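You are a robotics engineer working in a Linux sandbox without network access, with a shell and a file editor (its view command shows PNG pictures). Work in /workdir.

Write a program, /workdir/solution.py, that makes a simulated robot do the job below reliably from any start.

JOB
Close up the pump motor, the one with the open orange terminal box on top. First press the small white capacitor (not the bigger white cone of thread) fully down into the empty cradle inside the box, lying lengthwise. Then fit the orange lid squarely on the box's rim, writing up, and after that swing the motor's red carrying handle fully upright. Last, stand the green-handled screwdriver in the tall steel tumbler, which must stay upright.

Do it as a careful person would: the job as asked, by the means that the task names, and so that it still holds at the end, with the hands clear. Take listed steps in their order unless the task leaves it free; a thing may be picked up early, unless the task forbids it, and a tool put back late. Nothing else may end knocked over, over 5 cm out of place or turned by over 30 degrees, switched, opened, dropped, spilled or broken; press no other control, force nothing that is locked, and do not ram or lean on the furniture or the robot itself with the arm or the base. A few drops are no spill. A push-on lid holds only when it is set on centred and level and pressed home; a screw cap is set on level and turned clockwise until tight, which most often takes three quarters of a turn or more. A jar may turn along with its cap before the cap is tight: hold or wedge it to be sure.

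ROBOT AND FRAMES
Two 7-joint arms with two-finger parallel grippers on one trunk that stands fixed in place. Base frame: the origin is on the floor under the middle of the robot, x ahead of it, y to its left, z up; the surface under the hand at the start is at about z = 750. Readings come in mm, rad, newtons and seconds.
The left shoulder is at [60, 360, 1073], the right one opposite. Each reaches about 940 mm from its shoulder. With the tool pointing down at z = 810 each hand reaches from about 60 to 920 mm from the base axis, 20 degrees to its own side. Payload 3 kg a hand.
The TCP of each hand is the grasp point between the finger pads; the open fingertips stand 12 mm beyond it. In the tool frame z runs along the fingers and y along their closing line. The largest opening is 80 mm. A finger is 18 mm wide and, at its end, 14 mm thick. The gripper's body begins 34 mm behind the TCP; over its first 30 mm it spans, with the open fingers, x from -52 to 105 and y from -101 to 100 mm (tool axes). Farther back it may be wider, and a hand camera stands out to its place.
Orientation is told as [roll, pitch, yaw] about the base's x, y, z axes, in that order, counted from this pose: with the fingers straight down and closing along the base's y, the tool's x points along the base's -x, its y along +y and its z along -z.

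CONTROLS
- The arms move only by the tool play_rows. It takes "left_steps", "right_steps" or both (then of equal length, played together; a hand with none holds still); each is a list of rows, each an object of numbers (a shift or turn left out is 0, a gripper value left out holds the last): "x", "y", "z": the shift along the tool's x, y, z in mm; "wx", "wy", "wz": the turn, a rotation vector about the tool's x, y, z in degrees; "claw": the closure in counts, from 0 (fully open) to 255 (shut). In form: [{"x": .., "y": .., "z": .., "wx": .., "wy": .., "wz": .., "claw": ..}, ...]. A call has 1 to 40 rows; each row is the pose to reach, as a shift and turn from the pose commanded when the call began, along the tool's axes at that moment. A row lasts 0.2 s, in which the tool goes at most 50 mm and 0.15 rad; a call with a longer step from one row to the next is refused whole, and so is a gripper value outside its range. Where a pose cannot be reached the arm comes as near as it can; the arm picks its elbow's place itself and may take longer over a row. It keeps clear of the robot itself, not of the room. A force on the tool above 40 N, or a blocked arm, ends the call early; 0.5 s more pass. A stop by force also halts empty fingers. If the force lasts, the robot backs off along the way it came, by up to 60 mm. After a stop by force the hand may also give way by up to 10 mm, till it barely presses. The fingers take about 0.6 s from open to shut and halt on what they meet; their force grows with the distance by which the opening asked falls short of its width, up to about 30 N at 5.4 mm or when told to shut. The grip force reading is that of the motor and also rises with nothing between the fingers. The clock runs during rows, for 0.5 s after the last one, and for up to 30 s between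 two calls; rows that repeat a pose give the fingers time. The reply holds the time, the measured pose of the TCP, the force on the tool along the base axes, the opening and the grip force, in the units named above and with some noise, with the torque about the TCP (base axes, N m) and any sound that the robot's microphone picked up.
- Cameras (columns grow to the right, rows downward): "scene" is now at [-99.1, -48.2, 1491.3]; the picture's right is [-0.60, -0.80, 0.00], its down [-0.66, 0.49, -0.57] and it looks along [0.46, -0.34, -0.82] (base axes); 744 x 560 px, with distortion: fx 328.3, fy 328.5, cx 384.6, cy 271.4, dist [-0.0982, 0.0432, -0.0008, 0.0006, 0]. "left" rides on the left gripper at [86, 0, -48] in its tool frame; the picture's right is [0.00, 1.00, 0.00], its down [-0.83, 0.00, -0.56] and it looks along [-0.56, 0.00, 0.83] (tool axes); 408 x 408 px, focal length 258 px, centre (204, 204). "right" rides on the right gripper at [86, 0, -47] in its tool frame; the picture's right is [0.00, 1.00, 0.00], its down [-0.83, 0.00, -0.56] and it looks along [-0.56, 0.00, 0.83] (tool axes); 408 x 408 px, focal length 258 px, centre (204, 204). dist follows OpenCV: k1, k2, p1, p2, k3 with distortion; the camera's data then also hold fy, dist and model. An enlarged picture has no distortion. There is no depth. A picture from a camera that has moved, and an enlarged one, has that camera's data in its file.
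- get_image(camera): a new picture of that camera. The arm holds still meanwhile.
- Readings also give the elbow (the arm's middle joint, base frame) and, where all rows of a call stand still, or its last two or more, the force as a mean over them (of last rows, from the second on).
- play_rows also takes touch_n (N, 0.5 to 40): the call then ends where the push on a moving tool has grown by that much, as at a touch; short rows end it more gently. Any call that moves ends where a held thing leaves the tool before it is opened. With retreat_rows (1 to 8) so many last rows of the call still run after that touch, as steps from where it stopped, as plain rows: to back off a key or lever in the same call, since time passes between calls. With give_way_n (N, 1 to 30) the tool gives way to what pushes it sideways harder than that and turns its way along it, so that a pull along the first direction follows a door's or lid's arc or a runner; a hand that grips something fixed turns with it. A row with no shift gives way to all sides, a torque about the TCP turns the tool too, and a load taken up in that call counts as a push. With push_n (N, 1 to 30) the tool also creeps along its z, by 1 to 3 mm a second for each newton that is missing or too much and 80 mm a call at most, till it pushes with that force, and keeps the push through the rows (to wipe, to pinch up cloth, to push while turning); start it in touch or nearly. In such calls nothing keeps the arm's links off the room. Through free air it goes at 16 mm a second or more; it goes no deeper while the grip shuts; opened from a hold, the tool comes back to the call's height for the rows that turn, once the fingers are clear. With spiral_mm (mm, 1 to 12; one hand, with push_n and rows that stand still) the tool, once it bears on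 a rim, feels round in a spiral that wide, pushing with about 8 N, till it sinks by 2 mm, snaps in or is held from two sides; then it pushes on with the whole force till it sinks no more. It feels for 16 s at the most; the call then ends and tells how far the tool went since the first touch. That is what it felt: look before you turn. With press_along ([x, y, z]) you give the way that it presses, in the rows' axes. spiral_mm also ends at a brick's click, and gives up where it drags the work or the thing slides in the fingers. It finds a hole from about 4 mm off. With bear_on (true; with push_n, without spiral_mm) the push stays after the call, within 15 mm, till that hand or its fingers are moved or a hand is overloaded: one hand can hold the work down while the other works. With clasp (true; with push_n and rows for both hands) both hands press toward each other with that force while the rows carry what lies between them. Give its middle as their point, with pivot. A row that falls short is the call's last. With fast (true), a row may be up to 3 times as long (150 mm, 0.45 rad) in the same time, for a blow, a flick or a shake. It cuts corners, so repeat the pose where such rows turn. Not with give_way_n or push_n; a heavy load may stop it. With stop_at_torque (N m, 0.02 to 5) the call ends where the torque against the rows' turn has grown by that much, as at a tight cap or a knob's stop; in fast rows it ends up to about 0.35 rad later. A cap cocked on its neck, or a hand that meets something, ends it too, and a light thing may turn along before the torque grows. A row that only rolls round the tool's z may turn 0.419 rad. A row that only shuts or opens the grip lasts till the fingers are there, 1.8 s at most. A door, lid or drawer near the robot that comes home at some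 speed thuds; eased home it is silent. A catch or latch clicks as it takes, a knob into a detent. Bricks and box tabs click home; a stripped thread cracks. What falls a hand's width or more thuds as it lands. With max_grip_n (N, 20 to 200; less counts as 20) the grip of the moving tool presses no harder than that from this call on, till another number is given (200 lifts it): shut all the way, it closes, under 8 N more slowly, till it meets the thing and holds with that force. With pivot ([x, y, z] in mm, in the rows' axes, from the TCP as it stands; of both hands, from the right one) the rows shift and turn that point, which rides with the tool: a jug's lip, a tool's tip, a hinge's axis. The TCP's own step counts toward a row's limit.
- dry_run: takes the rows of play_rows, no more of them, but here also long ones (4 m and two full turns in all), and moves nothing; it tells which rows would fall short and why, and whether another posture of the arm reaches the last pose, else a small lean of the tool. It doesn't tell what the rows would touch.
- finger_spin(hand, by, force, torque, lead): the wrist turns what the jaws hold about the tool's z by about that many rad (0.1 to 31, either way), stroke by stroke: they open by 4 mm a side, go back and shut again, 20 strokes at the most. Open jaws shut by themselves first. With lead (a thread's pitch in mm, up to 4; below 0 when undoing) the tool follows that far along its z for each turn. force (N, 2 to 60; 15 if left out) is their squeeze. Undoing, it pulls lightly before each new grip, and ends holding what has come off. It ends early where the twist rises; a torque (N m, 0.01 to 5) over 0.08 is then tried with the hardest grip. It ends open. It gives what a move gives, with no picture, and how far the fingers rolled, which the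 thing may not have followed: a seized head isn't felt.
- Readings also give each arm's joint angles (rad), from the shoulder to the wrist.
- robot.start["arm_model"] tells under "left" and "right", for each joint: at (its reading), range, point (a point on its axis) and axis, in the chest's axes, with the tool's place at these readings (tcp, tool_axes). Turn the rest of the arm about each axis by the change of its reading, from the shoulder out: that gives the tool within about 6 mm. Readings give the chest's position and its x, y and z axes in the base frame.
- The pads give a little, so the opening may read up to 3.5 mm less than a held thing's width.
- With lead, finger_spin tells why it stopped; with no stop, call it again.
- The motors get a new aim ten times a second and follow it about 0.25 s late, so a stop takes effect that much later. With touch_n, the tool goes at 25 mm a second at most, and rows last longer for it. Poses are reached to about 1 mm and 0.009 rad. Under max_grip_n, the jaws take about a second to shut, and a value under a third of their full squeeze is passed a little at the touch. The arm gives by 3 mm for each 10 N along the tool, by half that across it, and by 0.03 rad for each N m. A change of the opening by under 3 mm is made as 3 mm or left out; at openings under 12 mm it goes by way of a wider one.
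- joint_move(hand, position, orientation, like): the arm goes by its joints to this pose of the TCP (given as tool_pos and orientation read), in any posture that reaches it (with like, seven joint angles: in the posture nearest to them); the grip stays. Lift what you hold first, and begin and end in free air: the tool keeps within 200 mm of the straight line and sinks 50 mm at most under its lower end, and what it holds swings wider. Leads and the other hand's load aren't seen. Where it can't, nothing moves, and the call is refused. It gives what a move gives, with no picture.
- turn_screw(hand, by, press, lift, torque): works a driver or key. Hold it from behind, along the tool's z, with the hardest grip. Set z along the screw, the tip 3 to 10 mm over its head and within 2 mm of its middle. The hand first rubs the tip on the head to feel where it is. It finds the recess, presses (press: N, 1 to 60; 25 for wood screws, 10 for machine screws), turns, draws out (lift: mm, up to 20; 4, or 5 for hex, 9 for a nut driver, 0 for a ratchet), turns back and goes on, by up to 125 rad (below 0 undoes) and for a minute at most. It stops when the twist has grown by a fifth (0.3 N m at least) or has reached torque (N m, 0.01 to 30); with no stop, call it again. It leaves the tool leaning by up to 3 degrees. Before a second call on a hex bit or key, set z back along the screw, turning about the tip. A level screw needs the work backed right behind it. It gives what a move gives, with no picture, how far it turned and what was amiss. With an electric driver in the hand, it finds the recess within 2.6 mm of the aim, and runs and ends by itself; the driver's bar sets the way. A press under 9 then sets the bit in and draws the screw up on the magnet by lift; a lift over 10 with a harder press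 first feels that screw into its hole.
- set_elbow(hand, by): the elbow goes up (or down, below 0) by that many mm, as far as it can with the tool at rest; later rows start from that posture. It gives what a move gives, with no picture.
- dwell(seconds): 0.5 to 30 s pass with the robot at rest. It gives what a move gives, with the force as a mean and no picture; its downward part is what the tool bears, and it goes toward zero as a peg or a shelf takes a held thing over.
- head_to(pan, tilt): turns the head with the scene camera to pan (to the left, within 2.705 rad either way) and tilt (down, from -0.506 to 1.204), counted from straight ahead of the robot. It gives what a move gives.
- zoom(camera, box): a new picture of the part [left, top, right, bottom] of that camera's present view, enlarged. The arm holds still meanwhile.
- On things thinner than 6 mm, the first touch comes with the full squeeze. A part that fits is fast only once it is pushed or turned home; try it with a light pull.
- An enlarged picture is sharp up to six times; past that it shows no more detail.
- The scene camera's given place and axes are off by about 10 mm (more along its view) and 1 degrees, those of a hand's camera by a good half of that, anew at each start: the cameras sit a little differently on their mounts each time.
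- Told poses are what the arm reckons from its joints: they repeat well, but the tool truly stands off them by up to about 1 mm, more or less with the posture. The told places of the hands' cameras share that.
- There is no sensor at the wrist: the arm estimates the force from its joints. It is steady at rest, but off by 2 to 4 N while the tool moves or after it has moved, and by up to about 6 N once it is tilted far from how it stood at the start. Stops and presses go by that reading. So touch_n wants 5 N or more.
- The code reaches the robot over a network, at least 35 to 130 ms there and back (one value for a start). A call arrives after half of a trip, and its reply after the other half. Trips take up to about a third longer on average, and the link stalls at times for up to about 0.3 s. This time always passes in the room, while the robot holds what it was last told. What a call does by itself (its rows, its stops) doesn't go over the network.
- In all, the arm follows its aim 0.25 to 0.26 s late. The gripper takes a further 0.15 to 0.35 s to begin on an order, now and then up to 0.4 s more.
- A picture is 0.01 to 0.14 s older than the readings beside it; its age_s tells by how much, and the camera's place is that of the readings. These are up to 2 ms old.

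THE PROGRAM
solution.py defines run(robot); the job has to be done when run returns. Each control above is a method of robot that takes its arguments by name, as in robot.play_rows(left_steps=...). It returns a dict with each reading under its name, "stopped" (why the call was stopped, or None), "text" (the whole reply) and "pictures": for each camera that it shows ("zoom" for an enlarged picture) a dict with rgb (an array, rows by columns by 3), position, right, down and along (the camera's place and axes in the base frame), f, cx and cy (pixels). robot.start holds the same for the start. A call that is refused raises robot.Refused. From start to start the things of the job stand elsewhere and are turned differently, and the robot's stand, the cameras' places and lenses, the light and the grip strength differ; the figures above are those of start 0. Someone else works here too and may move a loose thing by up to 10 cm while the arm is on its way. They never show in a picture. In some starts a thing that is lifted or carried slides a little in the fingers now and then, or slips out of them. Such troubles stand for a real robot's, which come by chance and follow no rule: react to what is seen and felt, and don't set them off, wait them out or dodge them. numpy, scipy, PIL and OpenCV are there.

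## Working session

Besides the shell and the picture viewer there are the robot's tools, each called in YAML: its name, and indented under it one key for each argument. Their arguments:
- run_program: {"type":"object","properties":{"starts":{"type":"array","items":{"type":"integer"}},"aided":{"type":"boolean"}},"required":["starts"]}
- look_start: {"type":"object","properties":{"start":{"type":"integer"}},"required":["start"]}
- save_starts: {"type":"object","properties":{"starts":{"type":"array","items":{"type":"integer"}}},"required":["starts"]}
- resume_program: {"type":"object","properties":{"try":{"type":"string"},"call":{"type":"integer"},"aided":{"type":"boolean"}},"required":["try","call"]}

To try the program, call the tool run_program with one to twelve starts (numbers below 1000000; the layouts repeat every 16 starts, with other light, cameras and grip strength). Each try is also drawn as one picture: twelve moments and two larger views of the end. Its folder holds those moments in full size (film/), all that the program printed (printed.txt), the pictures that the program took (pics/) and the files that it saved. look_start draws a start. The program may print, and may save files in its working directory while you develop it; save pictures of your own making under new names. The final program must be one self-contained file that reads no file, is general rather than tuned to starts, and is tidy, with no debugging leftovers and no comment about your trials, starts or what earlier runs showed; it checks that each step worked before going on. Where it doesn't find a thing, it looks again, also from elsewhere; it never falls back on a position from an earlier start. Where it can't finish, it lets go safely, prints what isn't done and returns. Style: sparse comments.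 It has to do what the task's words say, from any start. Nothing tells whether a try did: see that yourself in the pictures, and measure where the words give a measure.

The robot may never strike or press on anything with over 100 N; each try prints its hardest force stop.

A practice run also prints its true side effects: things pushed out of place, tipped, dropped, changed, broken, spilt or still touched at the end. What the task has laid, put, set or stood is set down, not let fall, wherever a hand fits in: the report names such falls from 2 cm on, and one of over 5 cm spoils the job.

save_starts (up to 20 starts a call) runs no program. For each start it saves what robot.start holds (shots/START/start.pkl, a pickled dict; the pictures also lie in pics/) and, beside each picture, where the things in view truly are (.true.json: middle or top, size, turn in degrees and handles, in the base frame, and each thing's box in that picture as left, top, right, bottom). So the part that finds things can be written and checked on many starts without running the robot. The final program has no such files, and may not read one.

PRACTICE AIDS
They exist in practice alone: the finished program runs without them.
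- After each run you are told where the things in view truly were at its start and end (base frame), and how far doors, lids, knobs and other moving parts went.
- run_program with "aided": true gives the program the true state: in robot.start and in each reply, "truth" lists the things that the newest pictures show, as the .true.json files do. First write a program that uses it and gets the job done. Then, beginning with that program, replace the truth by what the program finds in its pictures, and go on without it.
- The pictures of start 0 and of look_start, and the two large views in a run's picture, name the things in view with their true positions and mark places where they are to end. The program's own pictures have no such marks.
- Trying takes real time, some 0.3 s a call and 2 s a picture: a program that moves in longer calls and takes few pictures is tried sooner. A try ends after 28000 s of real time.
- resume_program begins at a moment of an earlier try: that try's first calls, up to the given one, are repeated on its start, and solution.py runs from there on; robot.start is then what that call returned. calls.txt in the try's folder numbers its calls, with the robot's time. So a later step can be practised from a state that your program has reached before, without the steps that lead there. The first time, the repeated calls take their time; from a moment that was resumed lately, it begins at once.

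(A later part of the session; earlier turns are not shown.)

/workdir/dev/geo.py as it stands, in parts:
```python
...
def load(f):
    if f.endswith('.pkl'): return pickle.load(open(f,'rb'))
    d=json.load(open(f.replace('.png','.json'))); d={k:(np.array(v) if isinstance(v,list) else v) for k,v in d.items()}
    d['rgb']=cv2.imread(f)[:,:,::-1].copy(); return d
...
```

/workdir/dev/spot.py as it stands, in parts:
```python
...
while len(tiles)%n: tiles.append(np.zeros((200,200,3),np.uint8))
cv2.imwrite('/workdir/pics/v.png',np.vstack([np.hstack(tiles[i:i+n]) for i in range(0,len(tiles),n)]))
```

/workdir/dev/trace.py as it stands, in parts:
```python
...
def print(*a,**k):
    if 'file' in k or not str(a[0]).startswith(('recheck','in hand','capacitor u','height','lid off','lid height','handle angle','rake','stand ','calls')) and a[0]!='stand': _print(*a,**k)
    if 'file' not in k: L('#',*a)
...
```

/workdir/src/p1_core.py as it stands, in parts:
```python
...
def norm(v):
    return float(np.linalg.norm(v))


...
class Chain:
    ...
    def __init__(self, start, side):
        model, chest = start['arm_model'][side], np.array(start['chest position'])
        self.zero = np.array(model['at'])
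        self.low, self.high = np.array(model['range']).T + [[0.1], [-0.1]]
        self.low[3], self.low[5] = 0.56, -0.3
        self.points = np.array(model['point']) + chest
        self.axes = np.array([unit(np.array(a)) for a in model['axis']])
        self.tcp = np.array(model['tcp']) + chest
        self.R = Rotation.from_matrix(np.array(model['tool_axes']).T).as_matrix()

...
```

```bash
cd /workdir; cat > dev/endcheck.py <<'E'
import sys, json, glob, os, numpy as np, cv2
B={0:(429,-179),4:(429,-179),13:(429,-179),1:(529,121),5:(529,121),6:(529,121),9:(529,121),2:(529,21),14:(529,21),3:(479,-129),10:(479,-129),12:(479,-129),15:(479,-129),7:(479,-179),8:(529,-79),11:(579,-129)}
rows=[]
for D in sorted(glob.glob(f'/workdir/runs/{sys.argv[1]}_*')):
    s=int(D.split('start')[1]); c=np.array([*B[s%16],902.]); cap=c+[-14,-3,-16]
    last=None; lid=None
    for j in sorted(glob.glob(D+'/pics/*zoom.json')):
        d=json.load(open(j)); pos=np.array(d['position'])
        if pos[2]>1300: continue
        q=cap-pos; z=q@d['along']
        im=cv2.imread(j[:-4]+'png'); u=d['cx']+d['f']*(q@d['right'])/z; v=d['cy']+d['f']*(q@d['down'])/z
        if not(0<u<im.shape[1] and 0<v<im.shape[0]) or z<0: continue
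        if abs(np.linalg.norm(q)-215)<8 and np.hypot(*q[:2])<25:
            k=im[int(v)-8:int(v)+8,int(u)-8:int(u)+8]
            last=(last or [])+[(j,im)]
    rows.append((s,last))
tiles=[]
for s,l in rows:
    print(s,[os.path.basename(j)[:3] for j,_ in l])
    # last view before the first run of consecutive views ends
    idx=[int(os.path.basename(j)[:3]) for j,_ in l]; k=0
    while k+1<len(idx) and idx[k+1]-idx[k]<26: k+=1
    t=cv2.resize(l[k][1],(300,300),interpolation=cv2.INTER_AREA); cv2.putText(t,f'{s}:{idx[k]}',(3,16),0,.6,(0,255,255),2); tiles.append(t)
while len(tiles)%4: tiles.append(np.zeros((300,300,3),np.uint8))
cv2.imwrite('/workdir/pics/v.png',np.vstack([np.hstack(tiles[i:i+4]) for i in range(0,len(tiles),4)]))
E
python dev/endcheck.py 047
```

```text
400 ['018', '029', '056', '066', '082', '116', '128']
401 ['018', '029', '054', '064', '081', '090', '121', '133']
402 ['018', '029', '055', '065', '081', '127', '139']
403 ['018', '029', '056', '066', '083', '131', '143']
404 ['018', '029', '056', '066', '082', '110', '137', '148']
405 ['018', '029', '055', '065', '081', '109', '155', '166']
406 ['018', '029', '055', '065', '081', '115', '126']
407 ['018', '029', '059', '069', '086', '096', '146', '157']
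408 ['018', '029', '054', '064', '080', '123', '149', '161']
409 ['018', '029', '055', '065', '081', '114', '126']
410 ['018', '029', '054', '064', '080', '113', '125']
411 ['018', '029', '054', '064', '082', '131', '143']
```

View /workdir/pics/v.png

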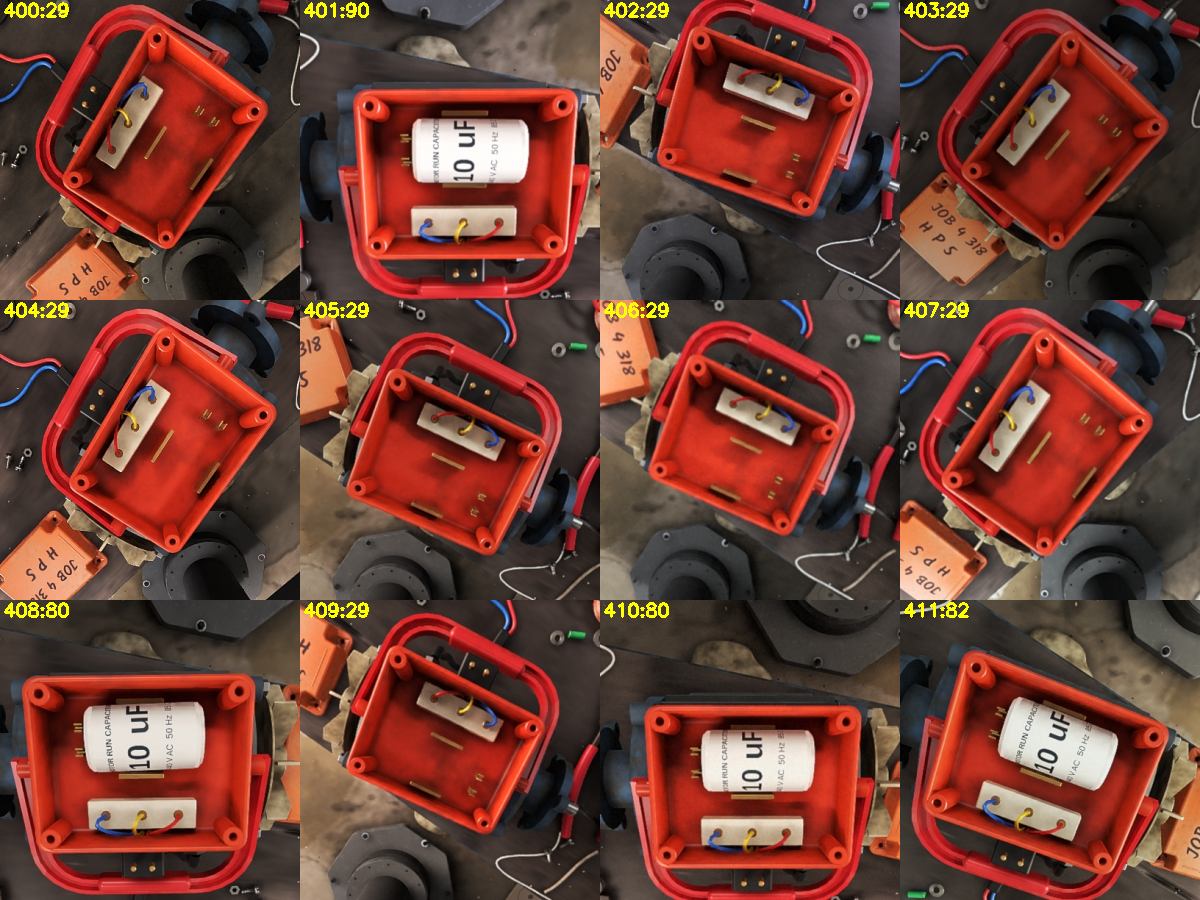

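View /workdir/runs/047_start405/film.png

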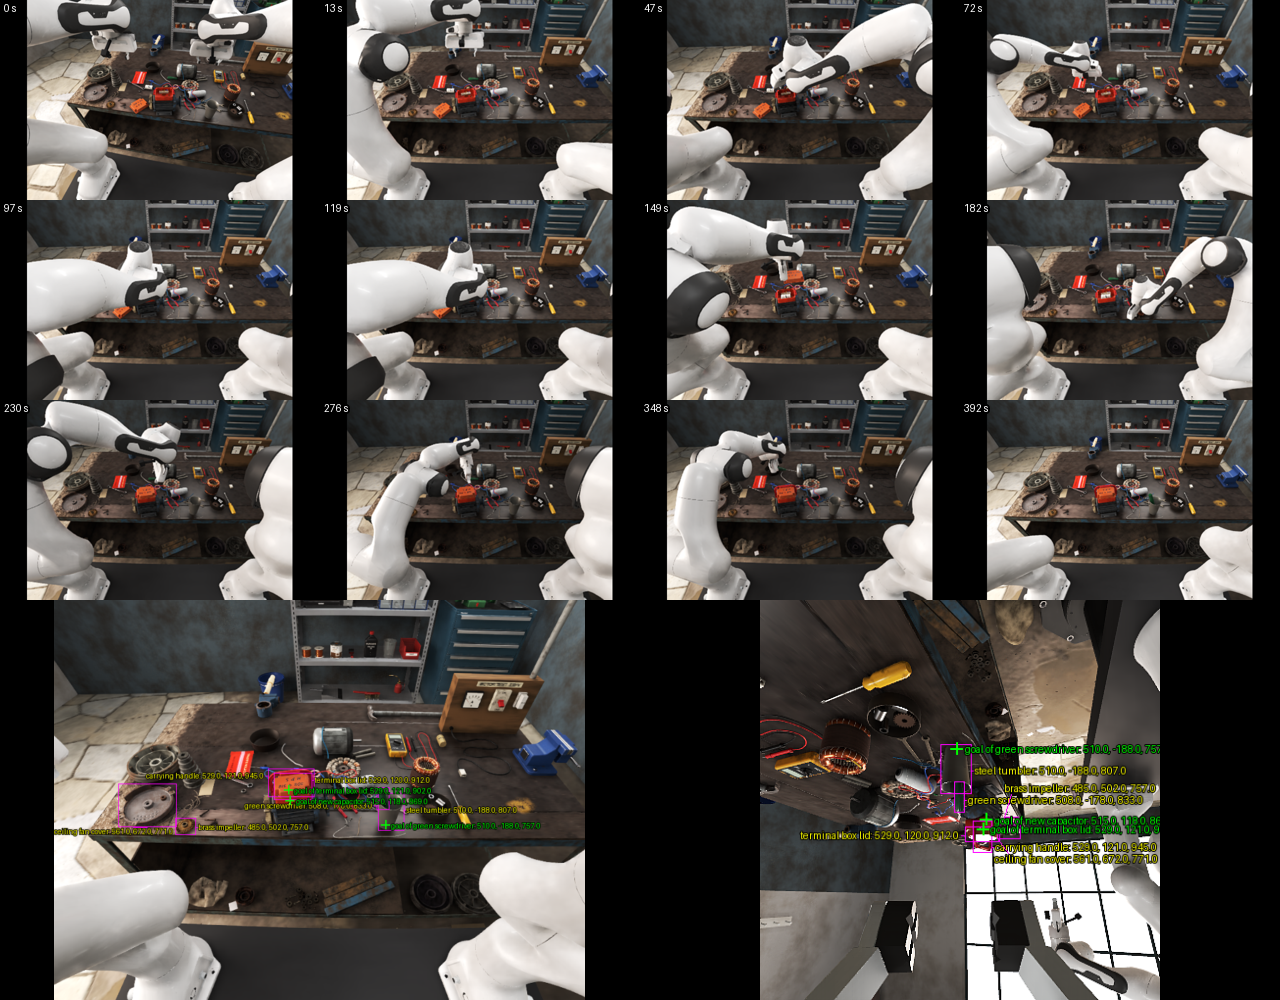

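```bash
cd /workdir; sed -i 's/    while k+1<len(idx) and idx\[k+1\]-idx\[k\]<26: k+=1/    k=max(i for i,n in enumerate(idx) if n<=100)/' dev/endcheck.py; python dev/endcheck.py 047 >/dev/null; cp pics/v.png pics/w.png; python - <<'E'
import glob,cv2,numpy as np,json,os
tiles=[]
for D in sorted(glob.glob('/workdir/runs/047_*')):
    z=sorted(glob.glob(D+'/pics/*zoom.png'))
    t=cv2.resize(cv2.imread(z[-1]),(300,300),interpolation=cv2.INTER_AREA); cv2.putText(t,D[-3:],(3,16),0,.6,(0,255,255),2); tiles.append(t)
cv2.imwrite('/workdir/pics/v.png',np.vstack([np.hstack(tiles[i:i+4]) for i in range(0,12,4)]))
E
```

```text
(no output)
```

View /workdir/pics/w.png

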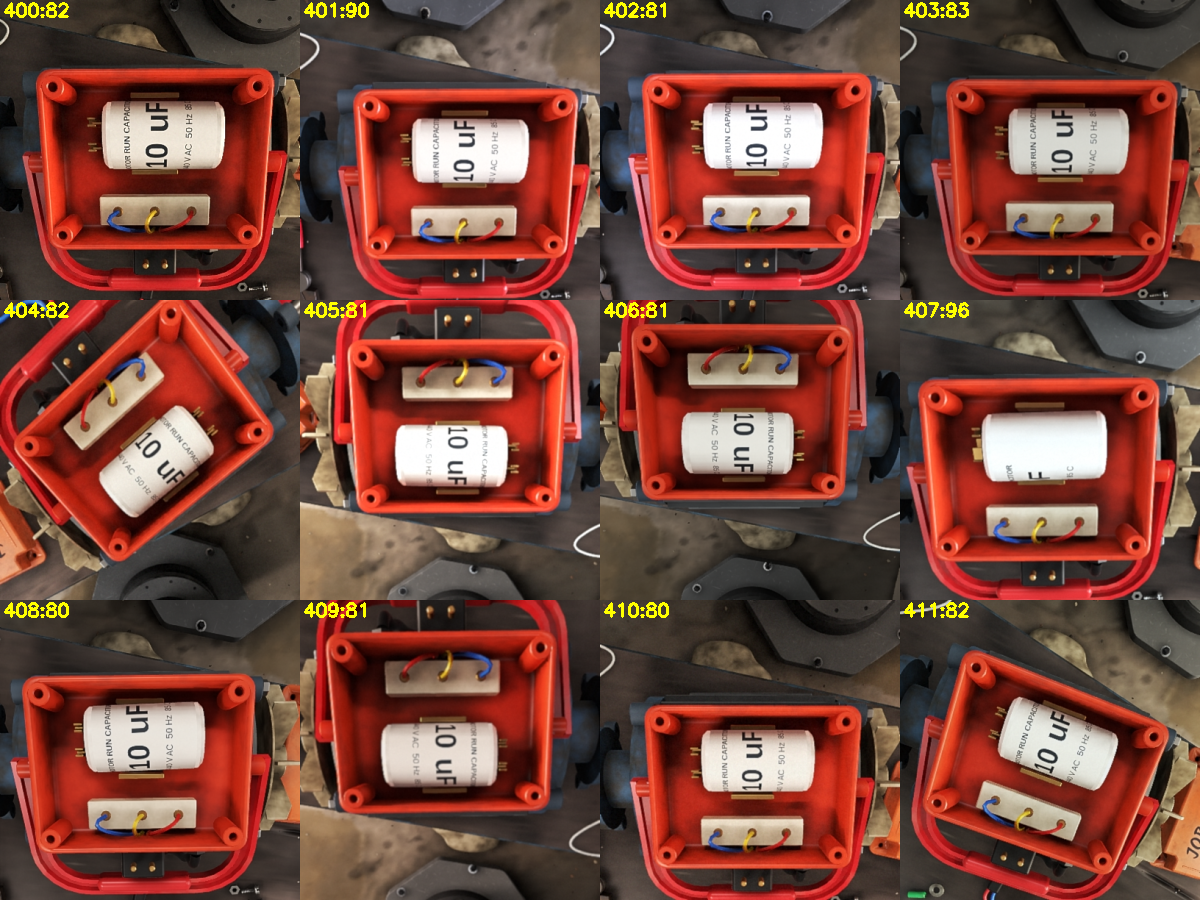

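View /workdir/pics/v.png

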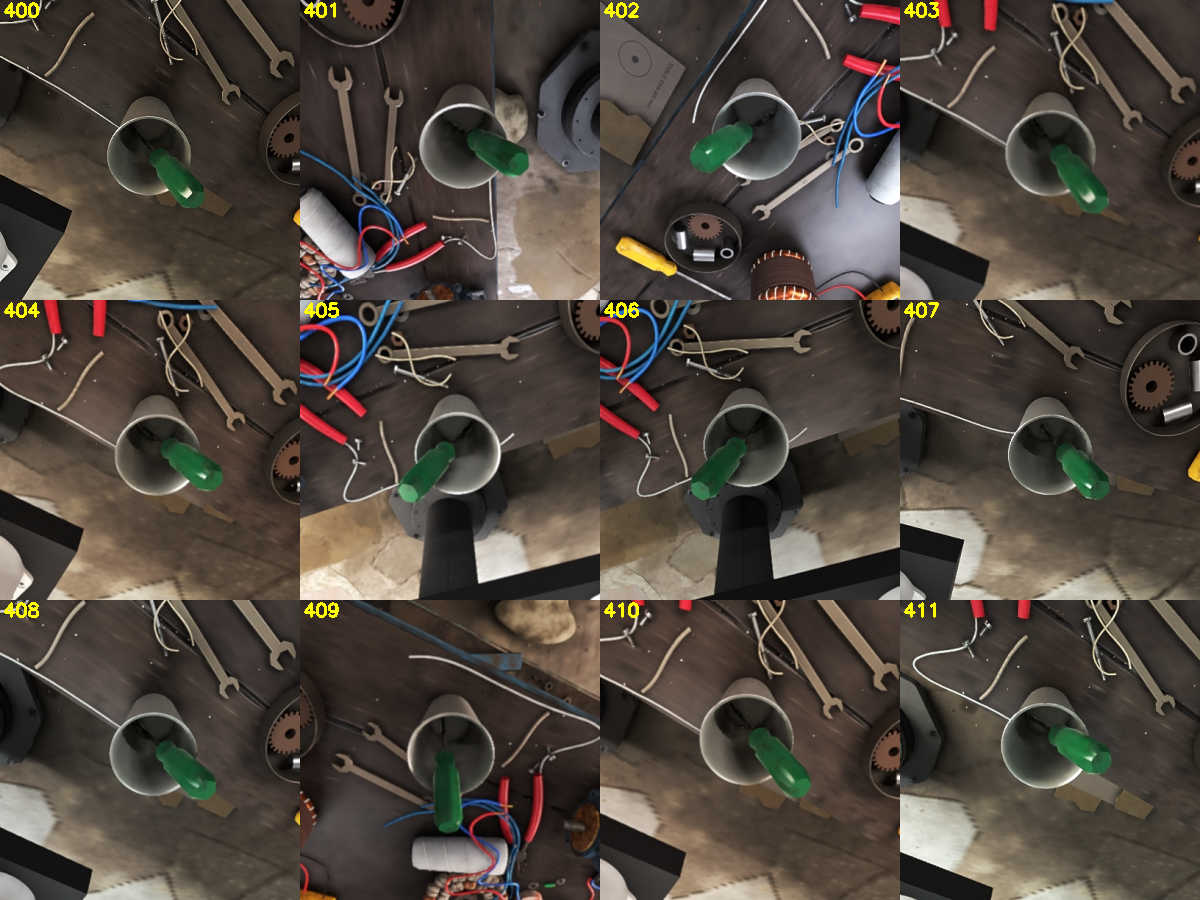

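run_program:
  starts: [412,413,414,415]

```text
start 412: the program ran to its end; ended at 333 s after 190 calls; force stops 0; side effects: none; picture: runs/048_start412/film.png
truly, at the start (base frame, mm): new capacitor middle [650.0, 18.0, 766.0], turned -90.0 degrees; capacitor cradle top [465.0, -132.0, 869.0], turned -79.0 degrees; terminal box lid middle [500.0, 65.0, 763.0], turned -90.0 degrees; terminal box rim top [479.0, -129.0, 902.0], turned -79.0 degrees; carrying handle middle [536.0, -118.0, 862.0], turned to -110.0 degrees (shut -110.0, open 0.0); green screwdriver middle [800.0, -189.0, 760.0], turned -90.0 degrees; steel tumbler middle [431.0, -395.0, 807.0], turned 176.0 degrees; pump motor middle [483.0, -147.0, 826.0], turned -79.0 degrees; lid screw middle [474.0, -312.0, 753.0], turned -68.0 degrees; lid screw middle [450.0, -305.0, 753.0], turned 2.0 degrees; thick cotton string middle [449.0, -342.0, 752.0]; pliers handle middle [552.0, -271.0, 756.0], turned to -0.0 degrees (shut 0.0, open 30.0); red pliers middle [572.0, -287.0, 756.0], turned -151.0 degrees; white thread middle [416.0, -353.0, 751.0]; white thread cone middle [628.0, -347.0, 777.0], turned -69.0 degrees; teal wire middle [597.0, -304.0, 760.0]
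truly, at the end (base frame, mm): capacitor cradle top [465.0, -132.0, 869.0], turned -79.0 degrees; terminal box lid middle [479.0, -130.0, 912.0], turned -79.0 degrees; terminal box rim top [479.0, -129.0, 902.0], turned -79.0 degrees; carrying handle middle [479.0, -129.0, 945.0], turned to -0.0 degrees (shut -110.0, open 0.0); green screwdriver middle [436.0, -403.0, 832.0], turned 95.0 degrees; steel tumbler middle [431.0, -394.0, 807.0], turned 176.0 degrees; 14 mm wrench socket middle [499.0, -643.0, 764.0], turned 129.0 degrees; yellow screwdriver middle [538.0, -710.0, 762.0], turned 3.0 degrees; steel gear middle [513.0, -603.0, 760.0], turned -90.0 degrees; round tin middle [525.0, -622.0, 766.0], turned -90.0 degrees; 17 mm wrench socket middle [543.0, -646.0, 766.0], turned 37.0 degrees; 12 mm wrench socket middle [559.0, -610.0, 769.0], turned -90.0 degrees
truly, parts that move: carrying handle turns from -110 (shut) to 0 (open) degrees: -110 at the start, -110 to 0 on the way, -0 at the end; pliers handle turns from 0 (shut) to 30 (open) degrees: -0 at the start, -0 to -0 on the way, -0 at the end; motor fan turns from 0 (shut) to 360 (open) degrees: 0 at the start, 0 to 0 on the way, -0 at the end; cooler motor shaft turns from 0 (shut) to 360 (open) degrees: -0 at the start, -0 to -0 on the way, -0 at the end
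fit_lid: it slipped out of the fingers

start 413: the program ran to its end; ended at 344 s after 190 calls; force stops 0; side effects: none; picture: runs/048_start413/film.png
truly, at the start (base frame, mm): new capacitor middle [481.0, 64.0, 766.0], turned 1.0 degrees; capacitor cradle top [415.0, -182.0, 869.0], turned -79.0 degrees; terminal box lid middle [438.0, -16.0, 763.0], turned 170.0 degrees; terminal box rim top [429.0, -179.0, 902.0], turned -79.0 degrees; carrying handle middle [486.0, -168.0, 862.0], turned to -110.0 degrees (shut -110.0, open 0.0); green screwdriver middle [750.0, -239.0, 760.0], turned -90.0 degrees; steel tumbler middle [411.0, -485.0, 807.0], turned -90.0 degrees; thick cotton string middle [399.0, -392.0, 752.0]; lid screw middle [424.0, -362.0, 753.0], turned -68.0 degrees; lid screw middle [400.0, -355.0, 753.0], turned 2.0 degrees; white thread middle [367.0, -403.0, 751.0]; long tie bolt middle [464.0, -468.0, 753.0], turned -126.0 degrees; rusty 12 mm nut middle [506.0, -459.0, 753.0], turned -21.0 degrees; combination spanner middle [478.0, -504.0, 754.0], turned -107.0 degrees; white thread cone middle [578.0, -397.0, 777.0], turned -69.0 degrees; teal wire middle [550.0, -387.0, 761.0]
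truly, at the end (base frame, mm): terminal box lid middle [429.0, -180.0, 912.0], turned 101.0 degrees; terminal box rim top [429.0, -179.0, 902.0], turned -79.0 degrees; carrying handle middle [429.0, -179.0, 945.0], turned to -0.0 degrees (shut -110.0, open 0.0); green screwdriver middle [411.0, -495.0, 832.0], turned 103.0 degrees; steel tumbler middle [411.0, -485.0, 807.0], turned -90.0 degrees; 14 mm wrench socket middle [449.0, -693.0, 764.0], turned 129.0 degrees; steel gear middle [463.0, -653.0, 760.0], turned -90.0 degrees; round tin middle [475.0, -672.0, 766.0], turned -90.0 degrees; yellow screwdriver middle [488.0, -760.0, 762.0], turned 3.0 degrees; 17 mm wrench socket middle [493.0, -696.0, 766.0], turned 37.0 degrees; 12 mm wrench socket middle [509.0, -660.0, 769.0], turned -90.0 degrees; combination spanner middle [478.0, -504.0, 754.0], turned -107.0 degrees; thin wire offcut middle [475.0, -471.0, 755.0]; rewound stator middle [615.0, -655.0, 801.0], turned -90.0 degrees; long tie bolt middle [464.0, -468.0, 753.0], turned -126.0 degrees; thin wire offcut middle [484.0, -470.0, 757.0]
truly, parts that move: carrying handle turns from -110 (shut) to 0 (open) degrees: -110 at the start, -110 to 0 on the way, -0 at the end; motor fan turns from 0 (shut) to 360 (open) degrees: 0 at the start, 0 to 0 on the way, 0 at the end; pliers handle turns from 0 (shut) to 30 (open) degrees: -0 at the start, -0 to -0 on the way, -0 at the end; cooler motor shaft turns from 0 (shut) to 360 (open) degrees: -0 at the start, -0 to -0 on the way, -0 at the end

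start 414: the program ran to its end; ended at 364 s after 199 calls; force stops 0; side effects: none; picture: runs/048_start414/film.png
truly, at the start (base frame, mm): new capacitor middle [700.0, 168.0, 766.0], turned -90.0 degrees; capacitor cradle top [515.0, 18.0, 869.0], turned -79.0 degrees; terminal box lid middle [547.0, 198.0, 763.0], turned 111.0 degrees; terminal box rim top [529.0, 21.0, 902.0], turned -79.0 degrees; carrying handle middle [586.0, 32.0, 862.0], turned to -110.0 degrees (shut -110.0, open 0.0); green screwdriver middle [850.0, -39.0, 760.0], turned -90.0 degrees; steel tumbler middle [511.0, -286.0, 807.0], turned -90.0 degrees; pump motor middle [533.0, 2.0, 826.0], turned -79.0 degrees; lid screw middle [524.0, -162.0, 753.0], turned -68.0 degrees; lid screw middle [500.0, -155.0, 753.0], turned 2.0 degrees; thick cotton string middle [499.0, -192.0, 752.0]; motor fan middle [516.0, 90.0, 812.0], turned to 0.0 degrees (shut 0.0, open 360.0); white thread cone middle [678.0, -197.0, 777.0], turned -69.0 degrees; white thread middle [467.0, -203.0, 751.0]; thin wire offcut middle [584.0, -270.0, 757.0]; thin wire offcut middle [575.0, -271.0, 755.0]
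truly, at the end (base frame, mm): capacitor cradle top [515.0, 18.0, 869.0], turned -79.0 degrees; terminal box lid middle [529.0, 20.0, 912.0], turned 101.0 degrees; terminal box rim top [529.0, 21.0, 902.0], turned -79.0 degrees; carrying handle middle [529.0, 21.0, 945.0], turned to -0.0 degrees (shut -110.0, open 0.0); green screwdriver middle [501.0, -289.0, 833.0], turned 22.0 degrees; steel tumbler middle [511.0, -286.0, 807.0], turned -90.0 degrees; yellow screwdriver middle [588.0, -560.0, 762.0], turned 3.0 degrees
truly, parts that move: carrying handle turns from -110 (shut) to 0 (open) degrees: -110 at the start, -110 to 0 on the way, -0 at the end; motor fan turns from 0 (shut) to 360 (open) degrees: 0 at the start, 0 to 0 on the way, -0 at the end; pliers handle turns from 0 (shut) to 30 (open) degrees: -0 at the start, -0 to -0 on the way, -0 at the end

start 415: the program ran to its end; ended at 308 s after 173 calls; force stops 0; side effects: none; picture: runs/048_start415/film.png
truly, at the start (base frame, mm): new capacitor middle [650.0, 18.0, 766.0], turned -90.0 degrees; capacitor cradle top [465.0, -132.0, 869.0], turned -79.0 degrees; terminal box lid middle [467.0, 34.0, 763.0], turned 94.0 degrees; terminal box rim top [479.0, -129.0, 902.0], turned -79.0 degrees; carrying handle middle [536.0, -118.0, 862.0], turned to -110.0 degrees (shut -110.0, open 0.0); green screwdriver middle [800.0, -189.0, 760.0], turned -90.0 degrees; steel tumbler middle [461.0, -436.0, 807.0], turned -90.0 degrees; pump motor middle [483.0, -148.0, 826.0], turned -79.0 degrees; lid screw middle [450.0, -305.0, 753.0], turned 2.0 degrees; black motor cable middle [545.0, -94.0, 809.0]; thick cotton string middle [449.0, -342.0, 752.0]; motor fan middle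 [466.0, -60.0, 812.0], turned to 0.0 degrees (shut 0.0, open 360.0); pliers handle middle [552.0, -271.0, 756.0], turned to -0.0 degrees (shut 0.0, open 30.0); white thread middle [416.0, -353.0, 751.0]; red pliers middle [572.0, -287.0, 756.0], turned -151.0 degrees; teal wire middle [597.0, -304.0, 760.0]
truly, at the end (base frame, mm): capacitor cradle top [465.0, -132.0, 869.0], turned -79.0 degrees; terminal box lid middle [479.0, -130.0, 912.0], turned 101.0 degrees; terminal box rim top [479.0, -129.0, 902.0], turned -79.0 degrees; carrying handle middle [479.0, -129.0, 945.0], turned to -0.0 degrees (shut -110.0, open 0.0); green screwdriver middle [457.0, -445.0, 833.0], turned 106.0 degrees; steel tumbler middle [461.0, -435.0, 807.0], turned -90.0 degrees; 14 mm wrench socket middle [499.0, -643.0, 764.0], turned 129.0 degrees; yellow screwdriver middle [538.0, -710.0, 762.0], turned 3.0 degrees; steel gear middle [513.0, -603.0, 760.0], turned -90.0 degrees; round tin middle [525.0, -622.0, 766.0], turned -90.0 degrees; 17 mm wrench socket middle [543.0, -646.0, 766.0], turned 37.0 degrees; 12 mm wrench socket middle [559.0, -610.0, 769.0], turned -90.0 degrees
truly, parts that move: carrying handle turns from -110 (shut) to 0 (open) degrees: -110 at the start, -110 to 0 on the way, -0 at the end; motor fan turns from 0 (shut) to 360 (open) degrees: 0 at the start, 0 to 0 on the way, 0 at the end; pliers handle turns from 0 (shut) to 30 (open) degrees: -0 at the start, -0 to -0 on the way, -0 at the end; cooler motor shaft turns from 0 (shut) to 360 (open) degrees: -0 at the start, -0 to -0 on the way, -0 at the end
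```

```bash
cd /workdir; python dev/endcheck.py 048; python - <<'E'
import glob,cv2,numpy as np,json,os
top=cv2.imread('/workdir/pics/v.png'); a=[];b=[]
for D in sorted(glob.glob('/workdir/runs/048_*')):
    z=sorted(glob.glob(D+'/pics/*zoom.png'))
    b.append(cv2.resize(cv2.imread(z[-1]),(300,300),interpolation=cv2.INTER_AREA))
    f=cv2.imread(sorted(glob.glob(D+'/film/*.png'))[-1]); h,w=f.shape[:2]
    a.append(cv2.resize(f[int(h*.3):int(h*.3)+h//2,int(w*.45):int(w*.45)+h//2],(300,300),interpolation=cv2.INTER_CUBIC))
cv2.imwrite('/workdir/pics/v.png',np.vstack([top,np.hstack(a),np.hstack(b)]))
E
cmp solution.py runs/048_start415/solution.py && cmp solution.py runs/047_start400/solution.py && echo same; grep -H . runs/04[78]*/printed.txt
```

```text
412 ['018', '029', '054', '064', '081', '107', '133', '145']
413 ['018', '029', '054', '064', '081', '132', '144']
414 ['018', '029', '055', '065', '082', '113', '125']
415 ['018', '029', '054', '064', '080', '111', '123']
same
runs/047_start404/printed.txt:fit_lid: it slipped out of the fingers
runs/047_start405/printed.txt:fit_lid: it slipped out of the fingers
runs/047_start408/printed.txt:fit_lid: it slipped out of the fingers
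runs/047_start408/printed.txt:ready_driver: something is in the way of the hand
runs/048_start412/printed.txt:fit_lid: it slipped out of the fingers
```

View /workdir/pics/v.png

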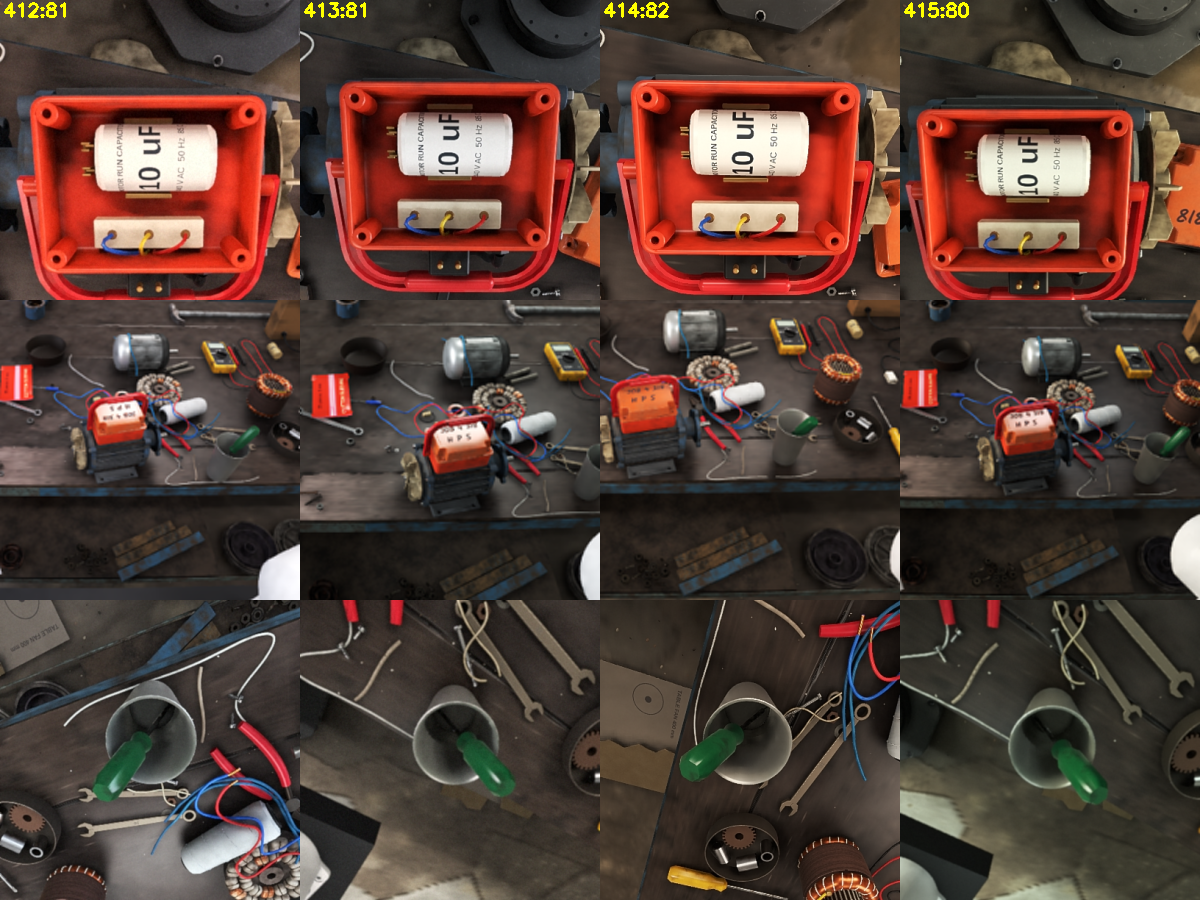

